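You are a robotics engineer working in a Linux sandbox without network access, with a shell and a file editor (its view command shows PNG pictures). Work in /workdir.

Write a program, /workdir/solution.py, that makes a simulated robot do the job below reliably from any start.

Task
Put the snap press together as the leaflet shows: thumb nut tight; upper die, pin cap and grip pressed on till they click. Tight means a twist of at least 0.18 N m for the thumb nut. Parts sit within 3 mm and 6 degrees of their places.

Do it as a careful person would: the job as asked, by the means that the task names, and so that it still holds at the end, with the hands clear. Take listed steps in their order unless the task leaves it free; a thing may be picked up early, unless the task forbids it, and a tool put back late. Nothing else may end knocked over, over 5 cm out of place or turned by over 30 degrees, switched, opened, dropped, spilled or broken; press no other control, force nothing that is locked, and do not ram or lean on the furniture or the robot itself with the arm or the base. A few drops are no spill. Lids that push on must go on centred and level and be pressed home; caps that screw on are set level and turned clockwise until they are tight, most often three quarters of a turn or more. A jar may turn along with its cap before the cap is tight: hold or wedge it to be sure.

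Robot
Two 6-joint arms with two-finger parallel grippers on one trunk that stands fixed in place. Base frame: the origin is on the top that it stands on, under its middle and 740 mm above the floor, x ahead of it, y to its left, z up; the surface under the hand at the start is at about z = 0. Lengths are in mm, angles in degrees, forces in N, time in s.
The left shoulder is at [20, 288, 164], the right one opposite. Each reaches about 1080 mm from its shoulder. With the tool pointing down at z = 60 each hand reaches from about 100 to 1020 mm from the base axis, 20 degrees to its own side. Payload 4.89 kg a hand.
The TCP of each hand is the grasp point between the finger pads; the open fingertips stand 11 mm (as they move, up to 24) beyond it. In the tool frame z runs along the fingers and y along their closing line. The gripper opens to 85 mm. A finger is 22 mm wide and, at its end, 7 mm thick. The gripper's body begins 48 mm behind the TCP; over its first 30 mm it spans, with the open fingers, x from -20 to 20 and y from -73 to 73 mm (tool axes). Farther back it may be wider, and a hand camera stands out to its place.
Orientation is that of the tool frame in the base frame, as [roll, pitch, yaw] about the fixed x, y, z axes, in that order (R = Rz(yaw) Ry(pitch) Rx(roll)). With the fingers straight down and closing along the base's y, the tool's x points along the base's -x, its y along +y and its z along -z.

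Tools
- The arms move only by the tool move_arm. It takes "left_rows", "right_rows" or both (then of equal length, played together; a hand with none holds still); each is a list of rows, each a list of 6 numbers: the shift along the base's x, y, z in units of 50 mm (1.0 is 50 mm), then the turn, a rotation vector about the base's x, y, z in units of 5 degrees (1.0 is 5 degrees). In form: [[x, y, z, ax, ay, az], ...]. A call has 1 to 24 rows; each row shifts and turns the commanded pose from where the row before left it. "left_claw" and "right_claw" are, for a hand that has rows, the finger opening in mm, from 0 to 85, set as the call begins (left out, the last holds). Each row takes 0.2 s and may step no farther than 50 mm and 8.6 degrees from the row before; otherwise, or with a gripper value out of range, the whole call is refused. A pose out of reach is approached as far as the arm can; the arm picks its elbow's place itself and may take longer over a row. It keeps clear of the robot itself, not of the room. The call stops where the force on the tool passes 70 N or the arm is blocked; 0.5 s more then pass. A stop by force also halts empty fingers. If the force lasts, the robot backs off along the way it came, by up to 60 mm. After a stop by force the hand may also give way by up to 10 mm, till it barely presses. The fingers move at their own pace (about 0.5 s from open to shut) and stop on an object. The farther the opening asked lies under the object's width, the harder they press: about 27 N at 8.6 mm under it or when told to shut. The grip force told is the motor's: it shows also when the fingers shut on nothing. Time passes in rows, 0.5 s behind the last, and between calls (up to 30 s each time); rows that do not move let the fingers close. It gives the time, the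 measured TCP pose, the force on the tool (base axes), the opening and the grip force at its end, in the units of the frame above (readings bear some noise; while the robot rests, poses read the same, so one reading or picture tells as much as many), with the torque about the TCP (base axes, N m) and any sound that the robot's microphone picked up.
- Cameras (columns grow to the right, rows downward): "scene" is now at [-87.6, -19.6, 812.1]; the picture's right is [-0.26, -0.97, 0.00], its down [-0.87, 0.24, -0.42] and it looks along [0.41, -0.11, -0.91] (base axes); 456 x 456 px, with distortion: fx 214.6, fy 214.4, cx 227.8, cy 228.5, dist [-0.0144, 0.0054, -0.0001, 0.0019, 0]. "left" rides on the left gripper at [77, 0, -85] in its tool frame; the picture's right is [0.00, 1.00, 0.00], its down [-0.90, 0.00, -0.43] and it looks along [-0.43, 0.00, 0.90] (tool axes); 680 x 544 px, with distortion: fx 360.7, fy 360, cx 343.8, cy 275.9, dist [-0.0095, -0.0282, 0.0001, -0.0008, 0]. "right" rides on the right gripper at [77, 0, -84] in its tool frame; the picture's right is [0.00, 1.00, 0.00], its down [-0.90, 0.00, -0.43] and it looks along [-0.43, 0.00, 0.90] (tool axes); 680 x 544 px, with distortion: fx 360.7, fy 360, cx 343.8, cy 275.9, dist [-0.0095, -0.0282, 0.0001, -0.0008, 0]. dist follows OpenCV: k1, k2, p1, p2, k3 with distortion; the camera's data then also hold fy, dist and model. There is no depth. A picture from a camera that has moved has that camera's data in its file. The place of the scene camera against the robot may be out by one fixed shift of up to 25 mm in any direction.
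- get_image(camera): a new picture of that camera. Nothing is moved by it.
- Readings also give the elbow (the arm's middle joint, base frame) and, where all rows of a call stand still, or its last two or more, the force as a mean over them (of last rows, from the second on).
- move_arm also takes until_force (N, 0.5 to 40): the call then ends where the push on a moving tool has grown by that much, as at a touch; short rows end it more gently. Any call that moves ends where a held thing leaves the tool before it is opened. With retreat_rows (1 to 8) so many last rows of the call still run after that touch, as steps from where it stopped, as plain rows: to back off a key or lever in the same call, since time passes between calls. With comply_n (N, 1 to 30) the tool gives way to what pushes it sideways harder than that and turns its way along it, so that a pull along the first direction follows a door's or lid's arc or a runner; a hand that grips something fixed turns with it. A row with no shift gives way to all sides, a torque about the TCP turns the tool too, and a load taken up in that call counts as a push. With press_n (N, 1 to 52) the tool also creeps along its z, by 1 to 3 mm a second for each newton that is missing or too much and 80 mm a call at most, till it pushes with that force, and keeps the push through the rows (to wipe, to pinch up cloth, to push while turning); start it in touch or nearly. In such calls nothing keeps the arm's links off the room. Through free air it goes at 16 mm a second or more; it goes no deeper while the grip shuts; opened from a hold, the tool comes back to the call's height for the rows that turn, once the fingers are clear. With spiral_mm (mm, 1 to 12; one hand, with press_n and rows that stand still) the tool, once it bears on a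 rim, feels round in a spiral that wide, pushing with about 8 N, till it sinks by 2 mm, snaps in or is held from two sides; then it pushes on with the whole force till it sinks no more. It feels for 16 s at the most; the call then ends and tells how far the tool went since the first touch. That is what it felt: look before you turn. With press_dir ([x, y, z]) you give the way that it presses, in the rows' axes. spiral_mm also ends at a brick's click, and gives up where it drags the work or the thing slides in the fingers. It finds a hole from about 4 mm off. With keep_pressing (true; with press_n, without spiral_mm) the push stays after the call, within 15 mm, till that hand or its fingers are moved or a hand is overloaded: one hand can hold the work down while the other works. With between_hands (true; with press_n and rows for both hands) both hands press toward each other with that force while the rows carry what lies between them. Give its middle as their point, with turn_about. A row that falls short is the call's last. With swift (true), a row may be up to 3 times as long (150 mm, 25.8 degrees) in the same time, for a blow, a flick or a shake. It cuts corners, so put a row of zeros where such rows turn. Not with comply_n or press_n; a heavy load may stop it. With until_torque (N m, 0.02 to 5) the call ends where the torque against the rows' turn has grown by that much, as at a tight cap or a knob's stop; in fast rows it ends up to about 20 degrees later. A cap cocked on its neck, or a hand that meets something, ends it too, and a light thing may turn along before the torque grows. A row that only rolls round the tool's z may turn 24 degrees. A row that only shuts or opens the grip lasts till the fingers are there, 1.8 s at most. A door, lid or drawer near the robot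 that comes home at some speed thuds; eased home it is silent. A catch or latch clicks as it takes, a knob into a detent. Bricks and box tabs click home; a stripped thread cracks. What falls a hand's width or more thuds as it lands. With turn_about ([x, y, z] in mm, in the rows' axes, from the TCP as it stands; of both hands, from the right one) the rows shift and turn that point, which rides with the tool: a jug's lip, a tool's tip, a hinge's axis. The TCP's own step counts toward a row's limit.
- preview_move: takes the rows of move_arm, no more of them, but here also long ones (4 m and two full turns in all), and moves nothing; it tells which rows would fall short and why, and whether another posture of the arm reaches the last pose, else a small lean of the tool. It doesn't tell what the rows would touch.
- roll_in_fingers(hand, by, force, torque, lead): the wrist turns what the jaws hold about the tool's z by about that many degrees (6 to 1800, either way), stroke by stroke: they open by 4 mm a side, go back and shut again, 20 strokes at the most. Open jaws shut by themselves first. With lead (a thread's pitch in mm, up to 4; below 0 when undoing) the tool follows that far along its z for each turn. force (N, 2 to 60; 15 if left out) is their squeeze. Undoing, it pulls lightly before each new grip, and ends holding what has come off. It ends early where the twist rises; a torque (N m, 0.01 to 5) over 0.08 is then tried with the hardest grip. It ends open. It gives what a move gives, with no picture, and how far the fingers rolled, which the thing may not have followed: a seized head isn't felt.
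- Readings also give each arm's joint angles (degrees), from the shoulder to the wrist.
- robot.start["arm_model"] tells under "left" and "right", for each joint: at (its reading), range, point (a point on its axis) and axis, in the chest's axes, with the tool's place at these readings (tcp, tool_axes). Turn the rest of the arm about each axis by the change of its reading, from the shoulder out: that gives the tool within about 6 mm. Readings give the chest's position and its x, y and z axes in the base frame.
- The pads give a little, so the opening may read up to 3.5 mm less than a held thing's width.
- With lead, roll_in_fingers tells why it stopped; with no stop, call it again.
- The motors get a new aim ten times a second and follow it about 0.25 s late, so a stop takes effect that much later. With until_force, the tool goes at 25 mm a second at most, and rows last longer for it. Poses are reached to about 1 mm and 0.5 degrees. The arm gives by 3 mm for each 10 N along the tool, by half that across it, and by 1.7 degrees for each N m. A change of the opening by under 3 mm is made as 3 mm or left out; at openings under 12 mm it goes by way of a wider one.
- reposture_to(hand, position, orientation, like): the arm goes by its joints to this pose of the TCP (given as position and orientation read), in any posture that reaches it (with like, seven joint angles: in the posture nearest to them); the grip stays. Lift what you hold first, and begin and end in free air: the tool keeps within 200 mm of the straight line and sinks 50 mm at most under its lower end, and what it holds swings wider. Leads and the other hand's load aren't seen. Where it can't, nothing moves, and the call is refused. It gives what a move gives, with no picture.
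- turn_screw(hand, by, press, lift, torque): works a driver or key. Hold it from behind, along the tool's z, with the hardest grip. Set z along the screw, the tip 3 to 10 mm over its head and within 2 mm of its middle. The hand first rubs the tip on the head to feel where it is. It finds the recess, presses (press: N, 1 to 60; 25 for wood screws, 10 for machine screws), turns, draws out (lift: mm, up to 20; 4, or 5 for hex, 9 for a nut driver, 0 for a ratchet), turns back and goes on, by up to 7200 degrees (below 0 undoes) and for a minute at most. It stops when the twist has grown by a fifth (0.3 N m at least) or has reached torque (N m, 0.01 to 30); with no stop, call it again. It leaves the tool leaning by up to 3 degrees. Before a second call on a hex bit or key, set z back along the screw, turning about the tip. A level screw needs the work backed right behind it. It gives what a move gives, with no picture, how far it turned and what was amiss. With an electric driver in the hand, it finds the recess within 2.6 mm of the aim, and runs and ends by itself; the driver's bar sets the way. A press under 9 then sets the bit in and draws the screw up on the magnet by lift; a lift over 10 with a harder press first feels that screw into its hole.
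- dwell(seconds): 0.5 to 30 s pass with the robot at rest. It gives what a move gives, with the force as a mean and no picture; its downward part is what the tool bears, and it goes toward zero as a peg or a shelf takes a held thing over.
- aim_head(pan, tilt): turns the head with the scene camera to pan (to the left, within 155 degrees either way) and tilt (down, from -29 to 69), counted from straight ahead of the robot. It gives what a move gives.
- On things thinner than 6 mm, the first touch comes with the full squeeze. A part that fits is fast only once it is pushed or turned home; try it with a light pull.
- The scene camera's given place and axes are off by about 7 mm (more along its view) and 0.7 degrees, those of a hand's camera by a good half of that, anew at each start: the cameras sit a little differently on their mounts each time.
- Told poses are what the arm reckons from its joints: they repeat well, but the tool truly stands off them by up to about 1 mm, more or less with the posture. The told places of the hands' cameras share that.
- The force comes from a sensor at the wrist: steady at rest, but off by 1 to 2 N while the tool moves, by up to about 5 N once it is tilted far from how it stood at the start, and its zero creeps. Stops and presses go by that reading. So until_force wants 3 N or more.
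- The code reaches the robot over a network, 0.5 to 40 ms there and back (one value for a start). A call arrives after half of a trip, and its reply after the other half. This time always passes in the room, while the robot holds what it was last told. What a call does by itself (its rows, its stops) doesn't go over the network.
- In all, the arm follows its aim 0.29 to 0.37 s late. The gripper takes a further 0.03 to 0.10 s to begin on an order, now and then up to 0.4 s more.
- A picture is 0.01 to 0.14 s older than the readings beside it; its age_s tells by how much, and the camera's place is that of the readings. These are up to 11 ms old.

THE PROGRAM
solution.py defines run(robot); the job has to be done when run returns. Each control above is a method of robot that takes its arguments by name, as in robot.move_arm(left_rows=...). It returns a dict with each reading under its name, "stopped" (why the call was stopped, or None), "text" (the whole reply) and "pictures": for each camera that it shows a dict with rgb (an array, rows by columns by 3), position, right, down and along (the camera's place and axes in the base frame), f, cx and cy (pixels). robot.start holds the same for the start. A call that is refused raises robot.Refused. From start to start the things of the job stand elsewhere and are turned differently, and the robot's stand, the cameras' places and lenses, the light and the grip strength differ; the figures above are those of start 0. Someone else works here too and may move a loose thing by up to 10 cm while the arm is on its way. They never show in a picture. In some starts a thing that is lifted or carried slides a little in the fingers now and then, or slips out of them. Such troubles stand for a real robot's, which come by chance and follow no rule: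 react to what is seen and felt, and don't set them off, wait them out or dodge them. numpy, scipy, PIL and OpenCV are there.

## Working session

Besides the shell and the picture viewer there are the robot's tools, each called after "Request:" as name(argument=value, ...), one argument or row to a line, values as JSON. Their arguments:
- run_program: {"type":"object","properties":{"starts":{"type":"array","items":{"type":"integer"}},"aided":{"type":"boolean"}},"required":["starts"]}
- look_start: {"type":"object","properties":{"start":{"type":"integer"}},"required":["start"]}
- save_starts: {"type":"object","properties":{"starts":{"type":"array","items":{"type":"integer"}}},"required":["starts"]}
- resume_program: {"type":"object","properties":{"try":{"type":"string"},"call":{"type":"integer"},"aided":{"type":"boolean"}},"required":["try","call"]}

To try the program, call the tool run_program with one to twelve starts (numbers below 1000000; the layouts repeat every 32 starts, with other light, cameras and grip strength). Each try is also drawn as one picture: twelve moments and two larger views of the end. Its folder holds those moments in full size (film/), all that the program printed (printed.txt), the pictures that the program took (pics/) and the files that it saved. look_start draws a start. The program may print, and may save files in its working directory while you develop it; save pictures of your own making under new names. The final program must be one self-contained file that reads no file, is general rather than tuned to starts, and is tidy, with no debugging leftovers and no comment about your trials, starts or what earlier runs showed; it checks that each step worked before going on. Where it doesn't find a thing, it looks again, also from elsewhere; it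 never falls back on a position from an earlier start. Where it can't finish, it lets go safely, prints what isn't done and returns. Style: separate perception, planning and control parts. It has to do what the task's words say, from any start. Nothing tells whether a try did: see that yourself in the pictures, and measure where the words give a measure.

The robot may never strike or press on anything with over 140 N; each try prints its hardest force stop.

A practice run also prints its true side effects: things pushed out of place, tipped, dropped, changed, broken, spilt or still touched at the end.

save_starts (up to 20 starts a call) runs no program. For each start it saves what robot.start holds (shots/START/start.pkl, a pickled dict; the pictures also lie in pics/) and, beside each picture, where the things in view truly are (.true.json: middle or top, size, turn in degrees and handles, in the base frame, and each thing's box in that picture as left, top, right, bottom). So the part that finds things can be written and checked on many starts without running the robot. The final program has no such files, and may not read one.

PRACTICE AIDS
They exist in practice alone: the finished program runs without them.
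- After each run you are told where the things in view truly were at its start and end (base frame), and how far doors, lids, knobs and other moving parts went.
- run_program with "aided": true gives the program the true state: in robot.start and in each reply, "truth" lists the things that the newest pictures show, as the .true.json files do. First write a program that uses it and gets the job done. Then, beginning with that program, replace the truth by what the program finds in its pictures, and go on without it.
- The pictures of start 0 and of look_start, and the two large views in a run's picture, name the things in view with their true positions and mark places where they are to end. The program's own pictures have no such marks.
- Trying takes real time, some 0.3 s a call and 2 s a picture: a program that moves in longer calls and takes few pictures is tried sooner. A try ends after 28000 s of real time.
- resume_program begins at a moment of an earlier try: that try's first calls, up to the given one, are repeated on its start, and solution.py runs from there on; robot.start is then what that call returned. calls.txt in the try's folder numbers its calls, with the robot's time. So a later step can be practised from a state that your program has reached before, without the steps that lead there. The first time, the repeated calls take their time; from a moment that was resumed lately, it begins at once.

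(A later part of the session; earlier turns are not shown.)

```bash
cd /workdir && wc -l src/*.py && cat src/a_geometry.py src/b_models.py
```

```text
   372 src/a_geometry.py
   276 src/b_models.py
   555 src/c_perception.py
   460 src/d_planning.py
   164 src/e_control.py
   350 src/f_workshop.py
   430 src/g_job.py
  2607 total
"""Puts the snap press together as its leaflet shows.

Lengths are in mm, angles in degrees, forces in N.  A pose is a 4 x 4 matrix.
The file has five parts: geometry and models, perception, planning, control,
and the job itself.
"""
import collections
import copy
import functools
import itertools
import math
from dataclasses import dataclass, field, replace

import cv2
import numpy as np
from scipy.spatial.transform import Rotation


class Trouble(Exception):
    """A step went wrong in a way that another attempt may put right."""


# =============================================================================
# Geometry and models
# =============================================================================

SAME = np.eye(4)
UP = np.array([0.0, 0.0, 1.0])


def shift(x, y, z):
    pose = np.eye(4)
    pose[:3, 3] = x, y, z
    return pose


def turn(x, y, z):
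    """The pose that turns by this rotation vector."""
    pose = np.eye(4)
    pose[:3, :3] = cv2.Rodrigues(np.radians(np.array([x, y, z], float)))[0]
    return pose


def inverse(pose):
    return np.linalg.inv(pose)


def carry(pose, points):
    return np.asarray(points, float) @ pose[:3, :3].T + pose[:3, 3]


def placed(pose, balls):
    return np.hstack([carry(pose, balls[:, :3]), balls[:, 3:]])


def cross(a, b):
    return np.array([a[1] * b[2] - a[2] * b[1], a[2] * b[0] - a[0] * b[2], a[0] * b[1] - a[1] * b[0]])


def unit(vector):
    vector = np.asarray(vector, float)
    return vector / (np.linalg.norm(vector, axis=-1, keepdims=True) + 1e-12)


def rotation_vector(pose):
    return Rotation.from_matrix(pose[:3, :3]).as_rotvec(degrees=True)


def angle_between(a, b):
    return math.degrees(math.acos(np.clip(unit(a) @ unit(b), -1, 1)))


def pointing(axis):
    """The least turn that takes z to this direction."""
    hinge = cross(UP, unit(axis))
    hinge = unit(hinge) if np.linalg.norm(hinge) > 1e-9 else np.array([1.0, 0, 0])
    return turn(*hinge * angle_between(UP, axis))


def leaning(heading, tilt, roll=0):
    """A tool orientation: z points down, tilted towards the heading.

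    With no roll the camera is on the upper side of the hand.
    """
    return turn(0, 0, heading) @ turn(0, -tilt, 0) @ turn(180, 0, 0) @ turn(0, 0, roll)


def between(a, b, share):
    """The pose at this share of the straight way from a to b."""
    pose = turn(*share * rotation_vector(b @ inverse(a))) @ a
    pose[:3, 3] = a[:3, 3] + share * (b[:3, 3] - a[:3, 3])
    return pose


def spread(low, high, step):
    """Evenly spaced values from low to high, no more than a step apart."""
    return np.linspace(low, high, max(1, math.ceil(abs(high - low) / step - 1e-9)) + 1)


class Solids:
    """A set of boxes and cylinders that answers distance and sight queries.

    A row holds a frame (9 + 3 numbers), half sizes (3), whether it is round,
    and a margin that is added to distances from it.
    """

    def __init__(self, rows=()):
        self.rows = np.array(rows, float).reshape(-1, 17)
        self.axes = self.rows[:, :9].reshape(-1, 3, 3)
        self.centres = self.rows[:, 9:12]
        self.halves = self.rows[:, 12:15]
        self.round = self.rows[:, 15] > 0
        self.margins = self.rows[:, 16]

    @classmethod
    def one(cls, frame, halves, is_round):
        return cls([[*frame[:3, :3].ravel(), *frame[:3, 3], *halves, is_round, 0]])

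    @classmethod
    def union(cls, sets):
        return cls(np.vstack([np.zeros((0, 17))] + [s.rows for s in sets]))

    def __add__(self, other):
        return Solids.union([self, other])

    def moved(self, pose, margin=0.0):
        rows = self.rows.copy()
        rows[:, :9] = (pose[:3, :3] @ self.axes).reshape(-1, 9)
        rows[:, 9:12] = carry(pose, self.centres)
        rows[:, 16] += margin
        return Solids(rows)

    def grown(self, by):
        rows = self.rows.copy()
        rows[:, 12:15] += by
        return Solids(rows)

    def near(self, point, reach):
        return Solids(self.rows[self.distances(np.array([point]))[:, 0] < reach])

    def without(self, balls, reach):
        """The solids that don't come within reach of these balls."""
        return Solids(self.rows[self.distances(balls[:, :3]).min(1) > reach])

    def above(self, height):
        return Solids(self.rows[self.centres[:, 2] + (np.abs(self.axes[:, 2]) * self.halves).sum(1) > height])

    def in_line(self, point, eye, reach):
        """The solids that may stand between the eye and what lies within reach of a point."""
        way = point - eye
        shares = np.clip((self.centres - eye) @ way / (way @ way), 0, 1)
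        aside = np.linalg.norm(self.centres - eye - shares[:, None] * way, axis=1)
        return Solids(self.rows[aside < reach + np.linalg.norm(self.halves, axis=1)])

    def local(self, points):
        """The x, y and z of every point in every solid's frame."""
        axes = self.axes.transpose(2, 0, 1)
        return axes @ points.T - (axes * self.centres).sum(2, keepdims=True)

    def distances(self, points):
        """Signed distance of every point from every solid."""
        x, y, z = np.abs(self.local(points))
        x[self.round], y[self.round] = np.sqrt(x[self.round] ** 2 + y[self.round] ** 2), -1e6
        x, y, z = (values - half[:, None] for values, half in zip((x, y, z), self.halves.T))
        outside = np.sqrt(np.maximum(x, 0) ** 2 + np.maximum(y, 0) ** 2 + np.maximum(z, 0) ** 2)
        return outside + np.minimum(np.maximum(np.maximum(x, y), z), 0) + self.margins[:, None]

    def clearance(self, balls, cap=60.0):
        """Least gap to these balls (x, y, z, radius), told up to a cap."""
        middle = balls[:, :3].mean(0)
        reach = (np.linalg.norm(balls[:, :3] - middle, axis=1) + balls[:, 3]).max()
        close = self.near(middle, reach + cap)
        return (close.distances(balls[:, :3]) - balls[:, 3]).min(initial=cap)

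    def hide(self, points, eye):
        """Which points lie behind a solid as seen from the eye."""
        start = self.local(points)
        ray = self.local(np.array([eye])) - start
        ray[np.abs(ray) < 1e-9] = 1e-9
        halves = self.halves.T[..., None] - 0.15
        first, second = (-halves - start) / ray, (halves - start) / ray
        enter, leave = np.minimum(first, second), np.maximum(first, second)
        flat, slope = start[:2, self.round], ray[:2, self.round]
        a, b = (slope ** 2).sum(0), (slope * flat).sum(0)
        root = np.sqrt(np.maximum(b * b - a * ((flat ** 2).sum(0) - halves[0, self.round] ** 2), 0))
        enter[0, self.round], leave[0, self.round] = (-b - root) / a, (-b + root) / a
        enter, leave = enter.max(0), leave.min(0)
        return ((leave > np.maximum(enter, 0)) & (enter < 1)).any(0)


class Shape:
    """A piece of a model: its solid, its edges and balls that cover its skin."""

    solid = Solids()
    edges = np.zeros((0, 6))
    balls = np.zeros((0, 4))

    def contour(self, eye):
        """Points and tangents of the edges that depend on the viewpoint."""
        return np.zeros((0, 6))


def line_edges(a, b, step):
    a, b = np.asarray(a, float), np.asarray(b, float)
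    count = max(2, round(np.linalg.norm(b - a) / step))
    shares = (np.arange(count)[:, None] + 0.5) / count
    return np.hstack([a + (b - a) * shares, np.tile(unit(b - a), (count, 1))])


def circle_edges(centre, axis, radius, step):
    across, along = pointing(axis)[:3, :2].T
    angles = np.linspace(0, 2 * np.pi, max(10, round(2 * np.pi * radius / step)), endpoint=False)[:, None]
    return np.hstack([np.asarray(centre) + radius * (across * np.cos(angles) + along * np.sin(angles)),
                      along * np.cos(angles) - across * np.sin(angles)])


class Line(Shape):
    def __init__(self, a, b, step=3):
        self.edges = line_edges(a, b, step)


class Ring(Shape):
    def __init__(self, centre, radius, axis=UP, step=2.5):
        self.edges = circle_edges(centre, axis, radius, step)


class Box(Shape):
    """A box; step is the spacing of its edge samples (None: no edges to be seen).

    joined names the faces, such as '-z', along which it merges with a neighbour.
    """

    def __init__(self, xs, ys, zs, step=None, joined=(), frame=SAME, grid=8):
        self.spans = np.sort(np.array([xs, ys, zs], float))
        self.frame, self.grid = frame, grid
        self.solid = Solids.one(frame @ shift(*self.spans.mean(1)), np.ptp(self.spans, axis=1) / 2, False)
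        lines = []
        for along, sides in itertools.product(range(3), itertools.product((0, 1), repeat=2)):
            across = [axis for axis in range(3) if axis != along]
            if step and not any("-+"[side] + "xyz"[axis] in joined for axis, side in zip(across, sides)):
                ends = np.empty((2, 3))
                ends[:, along] = self.spans[along]
                ends[:, across] = self.spans[across, sides]
                lines.append(line_edges(*carry(frame, ends), step))
        self.edges = np.vstack([Shape.edges] + lines)

    def balls(self):
        points = np.array(list(itertools.product(*(spread(*span, self.grid) for span in self.spans))))
        on_skin = (np.isclose(points, self.spans[:, 0]) | np.isclose(points, self.spans[:, 1])).any(1)
        return np.pad(carry(self.frame, points[on_skin]), ((0, 0), (0, 1)))

    @property
    def corners(self):
        return carry(self.frame, list(itertools.product(*self.spans)))


class Rod(Shape):
    """A cylinder, or a cone if two radii are given; rims tells which ends show an edge."""

    def __init__(self, a, b, radius, step=None, rims="ab"):
        self.a, self.b = np.asarray(a, float), np.asarray(b, float)
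        self.radii = np.broadcast_to(np.asarray(radius, float), 2)
        self.step, self.axis, self.length = step, unit(self.b - self.a), np.linalg.norm(self.b - self.a)
        self.solid = Solids.one(shift(*(self.a + self.b) / 2) @ pointing(self.axis),
                                (self.radii.min(), self.radii.min(), self.length / 2), True)
        if step:
            self.edges = np.vstack([Shape.edges] + [
                circle_edges(end, self.axis, r, step)
                for key, end, r in zip("ab", (self.a, self.b), self.radii) if key in rims])

    def hoops(self, shares, step):
        return np.vstack([circle_edges(self.a + share * (self.b - self.a), self.axis,
                                       np.interp(share, (0, 1), self.radii), step)[:, :3] for share in shares])

    def balls(self):
        return np.pad(self.hoops(spread(0, 1, 12 / self.length), 8), ((0, 0), (0, 1)))

    def corners(self):
        return self.hoops((0, 1), 4)

    def contour(self, eye):
        height = (eye - self.a) @ self.axis
        outward = eye - self.a - height * self.axis
        radius = self.radii[0] + (self.radii[1] - self.radii[0]) * height / self.length
        cosine = radius / (np.linalg.norm(outward) + 1e-9)
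        if not self.step or abs(cosine) >= 1:
            return super().contour(eye)
        outward = unit(outward)
        sideways = cross(self.axis, outward) * math.sqrt(1 - cosine ** 2)
        return np.vstack([line_edges(self.a + side * self.radii[0], self.b + side * self.radii[1], self.step)
                          for side in (outward * cosine + sideways, outward * cosine - sideways)])


def rod_balls(a, b, radius):
    shares = spread(0, 1, radius / np.linalg.norm(b - a))[:, None]
    return np.hstack([a + (b - a) * shares, np.full_like(shares, radius)])


class Link(Rod):
    """A rod with round ends, as the links of the robot have."""

    def balls(self):
        return rod_balls(self.a, self.b, self.radii[0])


class Model:
    """The shape of one rigid thing in its own frame.

    The shapes are of the colour named, the trim is of any other, and mirrors
    may or may not show it.  twins are the turns about its centre after which
    its silhouette is much the same.
    """

    def __init__(self, *shapes, colour="grey", trim=(), mirrors=(), twins=()):
        self.coloured, self.shapes, self.colour = (*mirrors, *shapes), (*mirrors, *shapes, *trim), colour
        self.mirrors = [shape.corners for shape in mirrors]
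        self.twins = [SAME] + [turn(*vector) for vector in twins]
        self.solids = Solids.union([shape.solid for shape in self.shapes])
        self.edges = np.vstack([shape.edges for shape in self.shapes])

    def balls(self):
        return np.vstack([shape.balls for shape in self.shapes])

    def hulls(self):
        return [shape.corners for shape in self.coloured if len(shape.solid.rows)]

    def all_hulls(self):
        return [shape.corners for shape in self.shapes if len(shape.solid.rows)]

    def centre(self):
        corners = np.vstack(self.hulls[len(self.mirrors):] or [self.edges[:, :3]])
        return (corners.min(0) + corners.max(0)) / 2

    def girth(self):
        """The middle one of its three extents."""
        return np.median(np.ptp(np.vstack(self.hulls), axis=0))

    def length_axis(self):
        return np.eye(3)[np.ptp(np.vstack(self.hulls), axis=0).argmax()]

    def is_round(self):
        return not any(isinstance(shape, Box) for shape in self.shapes)

    def radius(self):
        return np.linalg.norm(np.vstack([self.edges[:, :3], *self.hulls]) - self.centre, axis=1).max()

    def outline(self, eye):
        """Points and tangents of the edges that the thing itself does not hide."""
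        edges = np.vstack([self.edges] + [shape.contour(eye) for shape in self.shapes])
        return edges[~self.solids.hide(edges[:, :3], eye)]


def upright(x, y, zs, radius, step=None, rims="ab"):
    return Rod((x, y, zs[0]), (x, y, zs[1]), radius, step, rims)


def section(zs, radius, rims="ab", step=2.0):
    """A stretch of a turned part, whose axis is z."""
    return upright(0, 0, zs, radius, step, rims)


# --- The press.  Its frame lies under the middle of its board: the threaded stud
# --- stands at -x, and the head reaches out to -y.

DIE_Y, POST_Y, STUD_X, DOWEL_X = -35.0, 5.0, -70.0, 60.0
PLATE_TOP, ANVIL_TOP, HEAD_TOP = 29.3, 43.0, 130.0
PIVOT = (0.0, 30.0, 180.6)
FORK_HALF = 15.4
BOARD_TOP = 8.0

PRESS = Model(
    Box((-35, 35), (-64, 86), (17.5, PLATE_TOP)),
    upright(0, DIE_Y, (100, HEAD_TOP), 18.95, 3), Ring((0, DIE_Y, HEAD_TOP), 11.8),
    Box((-13.6, 13.6), (-21, 13), (100, HEAD_TOP), 4, joined=("-y", "+y")),
    Box((-15, 15), (13, 50), (100, HEAD_TOP)),
    Box((-15, 15), (30, 68), (PLATE_TOP, HEAD_TOP)),
    Box((-15, 15), (68, 80), (PLATE_TOP, 95)),
    Box((-7.8, 7.8), (16, 42), (HEAD_TOP, 170)),
    *(Box((side * 7.8, side * FORK_HALF), (13.2, 46.8), (HEAD_TOP, 195.8), 3, joined=("-z",)) for side in (-1, 1)),
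    *(Ring((side * FORK_HALF, *PIVOT[1:]), 4.55, (1, 0, 0)) for side in (-1, 1)),
    colour="green", twins=[(0, 0, 180)],
    trim=(upright(0, DIE_Y, (PLATE_TOP, ANVIL_TOP), 14.2, 3), Ring((0, DIE_Y, ANVIL_TOP), 5.4),
          *(upright(x, POST_Y, (17.5, PLATE_TOP), 11.3, 3) for x in (STUD_X, DOWEL_X)),
          upright(STUD_X, POST_Y, (PLATE_TOP, 48), 3), upright(DOWEL_X, POST_Y, (PLATE_TOP, 45), 3)))

PRESS_BOARD = Model(Box((-95, 95), (-110, 110), (0, 17.5)), colour="brown")

SMALL_BOARD = Model(
    Box((-95, 95), (-85, 85), (0, 7.8), 8),
    Box((40, 80), (-75, 75), (7.8, 29.7), 8),
    *(upright(0, y, (7.8, 17.5), 6.7, 4) for y in (-45, 45)),
    colour="brown", twins=[(0, 0, 90), (0, 0, 180), (0, 0, 270)])

LEVER_BOARD = Model(
    Box((-109.7, 109.7), (-109.7, 109.7), (0, 7.8), 8),
    Box((-95, -65), (55, 85), (7.8, 29.7), 6),
    upright(-80, -70, (7.8, 29.5), 4.3, 4),
    *(Box((-25, 25), (y - 3.9, y + 3.9), (7.8, 17.7), 6) for y in (-45, 45)),
    *(Box((50, 100), (y - 4.8, y + 4.8), (7.8, 17.7), 6) for y in (-5, 85)),
    *(Box((x - 3, x + 3), (y - 4.8, y + 4.8), (17.7, 24)) for x in (64.5, 85.5) for y in (-5, 85)),
    colour="brown", twins=[(0, 0, 90), (0, 0, 180), (0, 0, 270)])

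LEAFLET = Model(
    Box((0, 4), (-210, 210), (0, 297), 12, frame=shift(-96.5, 0, 0) @ turn(0, 27, 0)), colour="paper",
    trim=(Box((38, 96.5), (-210, 210), (0, 265)), Box((-25, 38), (-210, 210), (0, 135))))

# --- The parts.  Each goes to its seat along its own -z.  A turned part has its
# --- origin in the middle of the end that goes first.

HALF_TURNS = (0, 0, 180), (0, 180, 0), (180, 0, 0)
TANG = shift(0, -105, 0) @ turn(65, 0, 0)

MODELS = {
    "edge guide": Model(
        Box((-87, 76.8), (-14.85, 14.85), (0, 4.85), 4),
        *(Ring((x, 0, z), 3.8, step=1.2) for x in (STUD_X, DOWEL_X) for z in (0, 4.85)), twins=HALF_TURNS,
        mirrors=(Box((-39.7, 39.7), (-14.85, -11.3), (4.85, 20.75), 4, joined=("-z",)),)),
    "thumb nut": Model(section((0, 4), 7.85, "a"), section((4, 15), 14.1), Ring((0, 0, 15), 3.1),
                       Ring((0, 0, 0), 3.1), twins=[(180, 0, 0)]),
    "lower die": Model(section((0, 11), 3.8, ""), section((11, 22), 9.5, "a"), section((22, 22.9), (9.5, 8.7), "b"),
                       colour="brass"),
    "guide bushing": Model(section((0, 2), (8.35, 10), "a"), section((2, 28), 10, "b"), section((28, 37), 15.35),
                           Ring((0, 0, 37), 12.6), Ring((0, 0, 0), 7.4), colour="brass"),
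    "return spring": Model(section((0.8, 25.4), 10.2), colour="wire"),
    "ram": Model(section((0, 6), 3, ""), section((6, 79.8), 6.9, "a", 3), section((79.8, 88.4), 12.35),
                 upright(0, 0, (88.4, 90), 8)),
    "upper die": Model(section((0, 14), 6.95), section((14, 16), (6.95, 5.4), "b"), Ring((0, 0, 0), 4.2),
                       colour="brass", twins=[(180, 0, 0)]),
    "press lever": Model(
        Box((-6.9, 6.9), (-105, 15), (-9.8, 9.8), 4),
        *(Ring((side * 6.9, 0, 0), 4.55, (1, 0, 0)) for side in (-1, 1)),
        colour="green", twins=HALF_TURNS,
        trim=(Rod(*carry(TANG, [(0, 0, 0), (0, 0, 9)]), 6.9, 3, "b"),
              Rod(*carry(TANG, [(0, 0, 9), (0, 0, 57)]), 5, 3, ""))),
    "pivot pin": Model(section((0, 2.5), (1.5, 2.6), ""), section((2.5, 8.2), 2.6, ""), section((8.2, 40), 3.9, "a"),
                       section((40, 51), 9.45, "a"), section((51, 51.9), (9.45, 8.6), "b")),
    "pin cap": Model(section((0, 12.5), 10), section((12.5, 14), (10, 8.5), "b"), Ring((0, 0, 0), 4.2),
                     colour="red", twins=[(180, 0, 0)]),
    "lever grip": Model(section((0, 4), (11.4, 10.35), "a"), section((4, 35), (10.35, 11.35), "", 3),
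                        section((35, 66), (11.35, 12.35), "", 3), section((66, 72), (12.35, 9), "b"),
                        Ring((0, 0, 0), 6.2), twins=[(180, 0, 0)]),
}


@dataclass(frozen=True, eq=False)
class Handle:
    """Where the fingers can hold a part.

    That is on a stretch (span) of the frame's z axis, closing along its y on
    that width.  slant is the best angle between the fingers and the frame's -z,
    and flaw tells how much worse the handle serves than the part's best one.
    The pads have to reach beyond the axis by depth.
    """
    span: tuple
    width: float
    slant: float
    frame: np.ndarray = field(default_factory=lambda: SAME)
    flaw: float = 0.0
    depth: float = 0.0


class Part:
    """A part of the kit: seat is its pose on its host, and lead how far before that it is still clear of it."""

    def __init__(self, host, seat, lead, *handles):
        self.host, self.seat, self.lead, self.handles = host, seat, lead, handles


LEAN = 30


def guide_handles(yaw, length):
    """Towards one end of the edge guide: by the fence or the plate's edges.

    When it leans it can be taken cornerwise, and when it stands on its side by the plate's faces.
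    """
    axis = turn(0, 0, yaw) @ turn(0, 90, 0)
    return (Handle((-5, 38), 4, 70, shift(0, -13.1, 17) @ axis),
            Handle((42, length), 29.7, 70, shift(0, 0, 3) @ axis),
            Handle((-5, 38), 4.85, 70, shift(0, 9, 2.4) @ turn(-90, 0, 0) @ axis),
            *(Handle((42, length), 28.1, 70, shift(0, 0, 2.4) @ axis @ turn(0, 0, lean), 0.5, 5.5)
              for lean in (-LEAN, LEAN)))


PARTS = {
    "edge guide": Part("press", shift(0, POST_Y, 30), 40, *guide_handles(180, 82), *guide_handles(0, 74)),
    "thumb nut": Part("press", shift(STUD_X, POST_Y, 35), 13, Handle((4, 15), 28, 20)),
    "lower die": Part("press", shift(0, DIE_Y, ANVIL_TOP - 11), 16, Handle((11, 22), 19, 50)),
    "guide bushing": Part("press", shift(0, DIE_Y, HEAD_TOP - 28), 33,
                          Handle((28, 37), 30.5, 0), Handle((3, 26), 20, 90, flaw=0.3)),
    "return spring": Part("guide bushing", shift(0, 0, 32), 10, Handle((10, 25.4), 20.5, 0)),
    "ram": Part("guide bushing", shift(0, 0, -22), 85, Handle((80, 88), 25, 0), Handle((35, 75), 13.8, 90, flaw=0.3)),
    "upper die": Part("ram", shift(0, 0, 6) @ turn(180, 0, 0), 8.5, Handle((0, 14), 14, 130)),
    "press lever": Part("press", shift(*PIVOT), 31, Handle((35, 100), 13.8, 90, turn(90, 0, 0) @ turn(0, 0, 90)),
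                        Handle((35, 103), 19.6, 90, turn(90, 0, 0), 0.3)),
    "pivot pin": Part("press", shift(*PIVOT) @ turn(0, -90, 0) @ shift(0, 0, FORK_HALF - 40), 45,
                      Handle((40, 51.5), 19, 40)),
    "pin cap": Part("pivot pin", shift(0, 0, 8.2) @ turn(180, 0, 0), 13, Handle((2, 12.5), 20, 40)),
    "lever grip": Part("press lever", TANG @ shift(0, 0, 9), 54, Handle((25, 64), 23, 60)),
}

# For each push fit, the thing and the point on it that the other hand holds against the push.
BACKS = {
    "upper die": ("ram", (0, 0, 90)),
    "pin cap": ("pivot pin", (0, 0, 52)),
    "lever grip": ("press", (0, 47, 186)),
}

THREAD_LENGTH = 5.5
KNURL = PARTS["thumb nut"].handles[0]

# Where the boards keep the parts that they have a place for.
HOMES = {
    "lower die": ("small board", shift(60, -45, 19)),
    "ram": ("small board", shift(60, 45, 8)),
    "upper die": ("small board", shift(-60, -45, 24) @ turn(180, 0, 0)),
    "pivot pin": ("lever board", shift(-80, 70, 8.5)),
    "press lever": ("lever board", shift(75, 85, 28)),
    "lever grip": ("lever board", shift(-80, -70, 8)),
}
# These sit so snugly there that they are taken to be at home till a close look tells otherwise.
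NESTED = "lower die", "ram", "upper die", "pivot pin", "press lever"

# --- The robot.  The left arm is the mirror image of the right one.

SIDES = {"left": 1, "right": -1}
MIRROR = np.diag([1.0, -1, 1, 1])
SHOULDER = np.array([60.0, -420, 164])
UPPER_ARM, FOREARM, WRIST_OFFSET, WRIST_LINK, TOOL_LENGTH = 425.0, 392.0, 134.0, 100.0, 242.0
JOINT_RANGE = np.array([[-160, 160], [-48, 108], [6, 160], [-62, 268], [14, 141], [-170, 170]], float)
CAMERA_PLACE = np.array([77.0, 0, -85])
FULL_OPENING = 85.0

ROOM = Model(
    Box((-400, 1000), (-1000, 1000), (-100, 0)),
    Box((735, 1000), (-1000, 1000), (0, 1000)),
    Box((200, 1000), (-1000, 1000), (730, 1000)),
    upright(0, 0, (0, 150), 62), Rod((0, 0, 100), (-60, 0, 900), 35),
    *(upright(SHOULDER[0], side * SHOULDER[1], (0, 235), 75) for side in (-1, 1)))

# What stands at the two ends of the bench, in whose middle the press is.
BENCH_ENDS = Model(Box((-500, 700), (-1200, -650), (0, 1000)), Box((-130, 700), (655, 1200), (0, 1000)))


def fingertip(opening):
    """How far the fingertips stand beyond the TCP: they swing forward as they shut."""
    return math.sqrt(57.5 ** 2 - (opening / 2 - 5.7) ** 2) - 33.5


@functools.lru_cache(maxsize=None)
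def hand_model(opening, with_camera=True):
    """The gripper in the tool frame, at an opening in whole mm."""
    tip, half = fingertip(opening), opening / 2
    swing = math.radians(46 * (1 - opening / FULL_OPENING) - 7)
    shapes = [Link((0, 0, -150), (0, 0, -128), 39), Rod((0, 0, -115), (0, 0, -102), 39),
              Box((-20, 20), (-38, 38), (-103, -62), grid=20),
              Box((-58, -32), (-20, 20), (-120, -82), grid=13)]
    if with_camera:
        shapes += [Box((-14, 14), (-16, 16), (-28, 0), frame=shift(74, 0, -87) @ turn(0, -25.5, 0), grid=14),
                   Link((38, 0, -122), (66, 0, -108), 10)]
    for side in (-1, 1):
        knuckle = (side * (30.6 + 31.7 * math.cos(swing)), -83.5 + 31.7 * math.sin(swing))
        heel = (side * (half + 25.5), tip - 51)
        shapes += [Box((-11, 11), (side * half, side * (half + 7.5)), (tip - 37.5, tip), grid=7.5),
                   Box((-9, 9), (side * (half + 7.5), side * (half + 13.5)), (tip - 40, tip - 4), grid=9)]
        for x in (-1, 1):
            shapes += [Link((x * 7, *knuckle), (x * 7, *heel), 8),
                       Link((x * 12.5, side * 13.2, -77.5), (x * 8, side * (half + 7.6), tip - 44.5), 7.5)]
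    return Model(*shapes)


def pad_model(opening):
    """The sharp edges of the finger pads that the hand's own camera sees."""
    tip, lines = fingertip(opening) - 0.8, []
    for side in (-1, 1):
        face, seam, back = (side * (opening / 2 + depth) for depth in (0, 1.25, 6.5))
        lines += [Line((11, seam, tip - 36), (11, seam, tip - 5), 2),
                  Line((11, back, tip - 36), (11, back, tip - 5), 2),
                  Line((11, seam, tip - 37.5), (11, back, tip - 37.5), 1),
                  Line((-11, face, tip - 36), (-11, face, tip - 5), 2),
                  Line((-7, face, tip), (7, face, tip), 2),
                  Line((10, seam, tip - 1.2), (10, back, tip - 1.2), 1)]
    return Model(*lines)


def arm_chain(side, joints):
    """The tool pose at these joint angles, and the links as (end, end, radius)."""
    pan, lift, elbow, pitch, yaw, roll = np.radians(joints)
    ahead = np.array([math.cos(pan), math.sin(pan), 0])
    across = np.array([-ahead[1], ahead[0], 0])

    def along(angle):
        return ahead * math.sin(angle) + UP * math.cos(angle)

    bend = SHOULDER + UPPER_ARM * along(lift)
    wrist = bend + FOREARM * along(lift + elbow)
    link = along(lift + elbow - pitch + math.pi / 2)
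    centre = wrist + WRIST_OFFSET * across + WRIST_LINK * link
    z = along(lift + elbow - pitch + math.pi) * math.sin(yaw) + across * math.cos(yaw)
    x = -link * math.cos(roll) - cross(z, link) * math.sin(roll)
    pose = np.eye(4)
    pose[:3] = np.column_stack([x, cross(z, x), z, centre + TOOL_LENGTH * z])
    links = [(SHOULDER + 138 * across, bend + 138 * across, 62), (bend + 138 * across, bend, 62),
             (bend + 7 * across, wrist + 7 * across, 48), (wrist - 10 * across, wrist + 134 * across, 50),
             (centre - 120 * link, centre + 10 * link, 50), (centre - 20 * z, centre + 80 * z, 48)]
    if side == "left":
        flip = MIRROR[:3, :3]
        return MIRROR @ pose @ MIRROR, [(flip @ a, flip @ b, radius) for a, b, radius in links]
    return pose, links


def arm_joints(side, pose, slack=0.0):
    """The elbow-up joint angles that reach a tool pose, or None."""
    if side == "left":
        pose = MIRROR @ pose @ MIRROR
    x, z = pose[:3, 0], pose[:3, 2]
    centre = pose[:3, 3] - TOOL_LENGTH * z - SHOULDER
    reach = math.hypot(centre[0], centre[1])
    if reach < WRIST_OFFSET + 30 - slack:
        return None
    pan = math.atan2(centre[1], centre[0]) - math.asin(WRIST_OFFSET / reach)
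    ahead = np.array([math.cos(pan), math.sin(pan), 0])
    across = np.array([-ahead[1], ahead[0], 0])
    slope = math.atan2(z @ ahead, z[2]) % (2 * math.pi) - math.pi / 2
    link = ahead * math.sin(slope) + UP * math.cos(slope)
    wrist = centre - WRIST_OFFSET * across - WRIST_LINK * link
    cosine = (wrist @ wrist - UPPER_ARM ** 2 - FOREARM ** 2) / (2 * UPPER_ARM * FOREARM)
    if abs(cosine) > 1:
        return None
    elbow = math.acos(cosine)
    lift = math.atan2(wrist @ ahead, wrist[2]) - math.atan2(FOREARM * math.sin(elbow), UPPER_ARM + FOREARM * cosine)
    joints = np.degrees([pan, lift, elbow, lift + elbow + math.pi / 2 - slope,
                         math.acos(np.clip(z @ across, -1, 1)), math.atan2(-x @ cross(z, link), -x @ link)])
    within = np.all(joints >= JOINT_RANGE[:, 0] - slack) and np.all(joints <= JOINT_RANGE[:, 1] + slack)
    return joints if within else None
```

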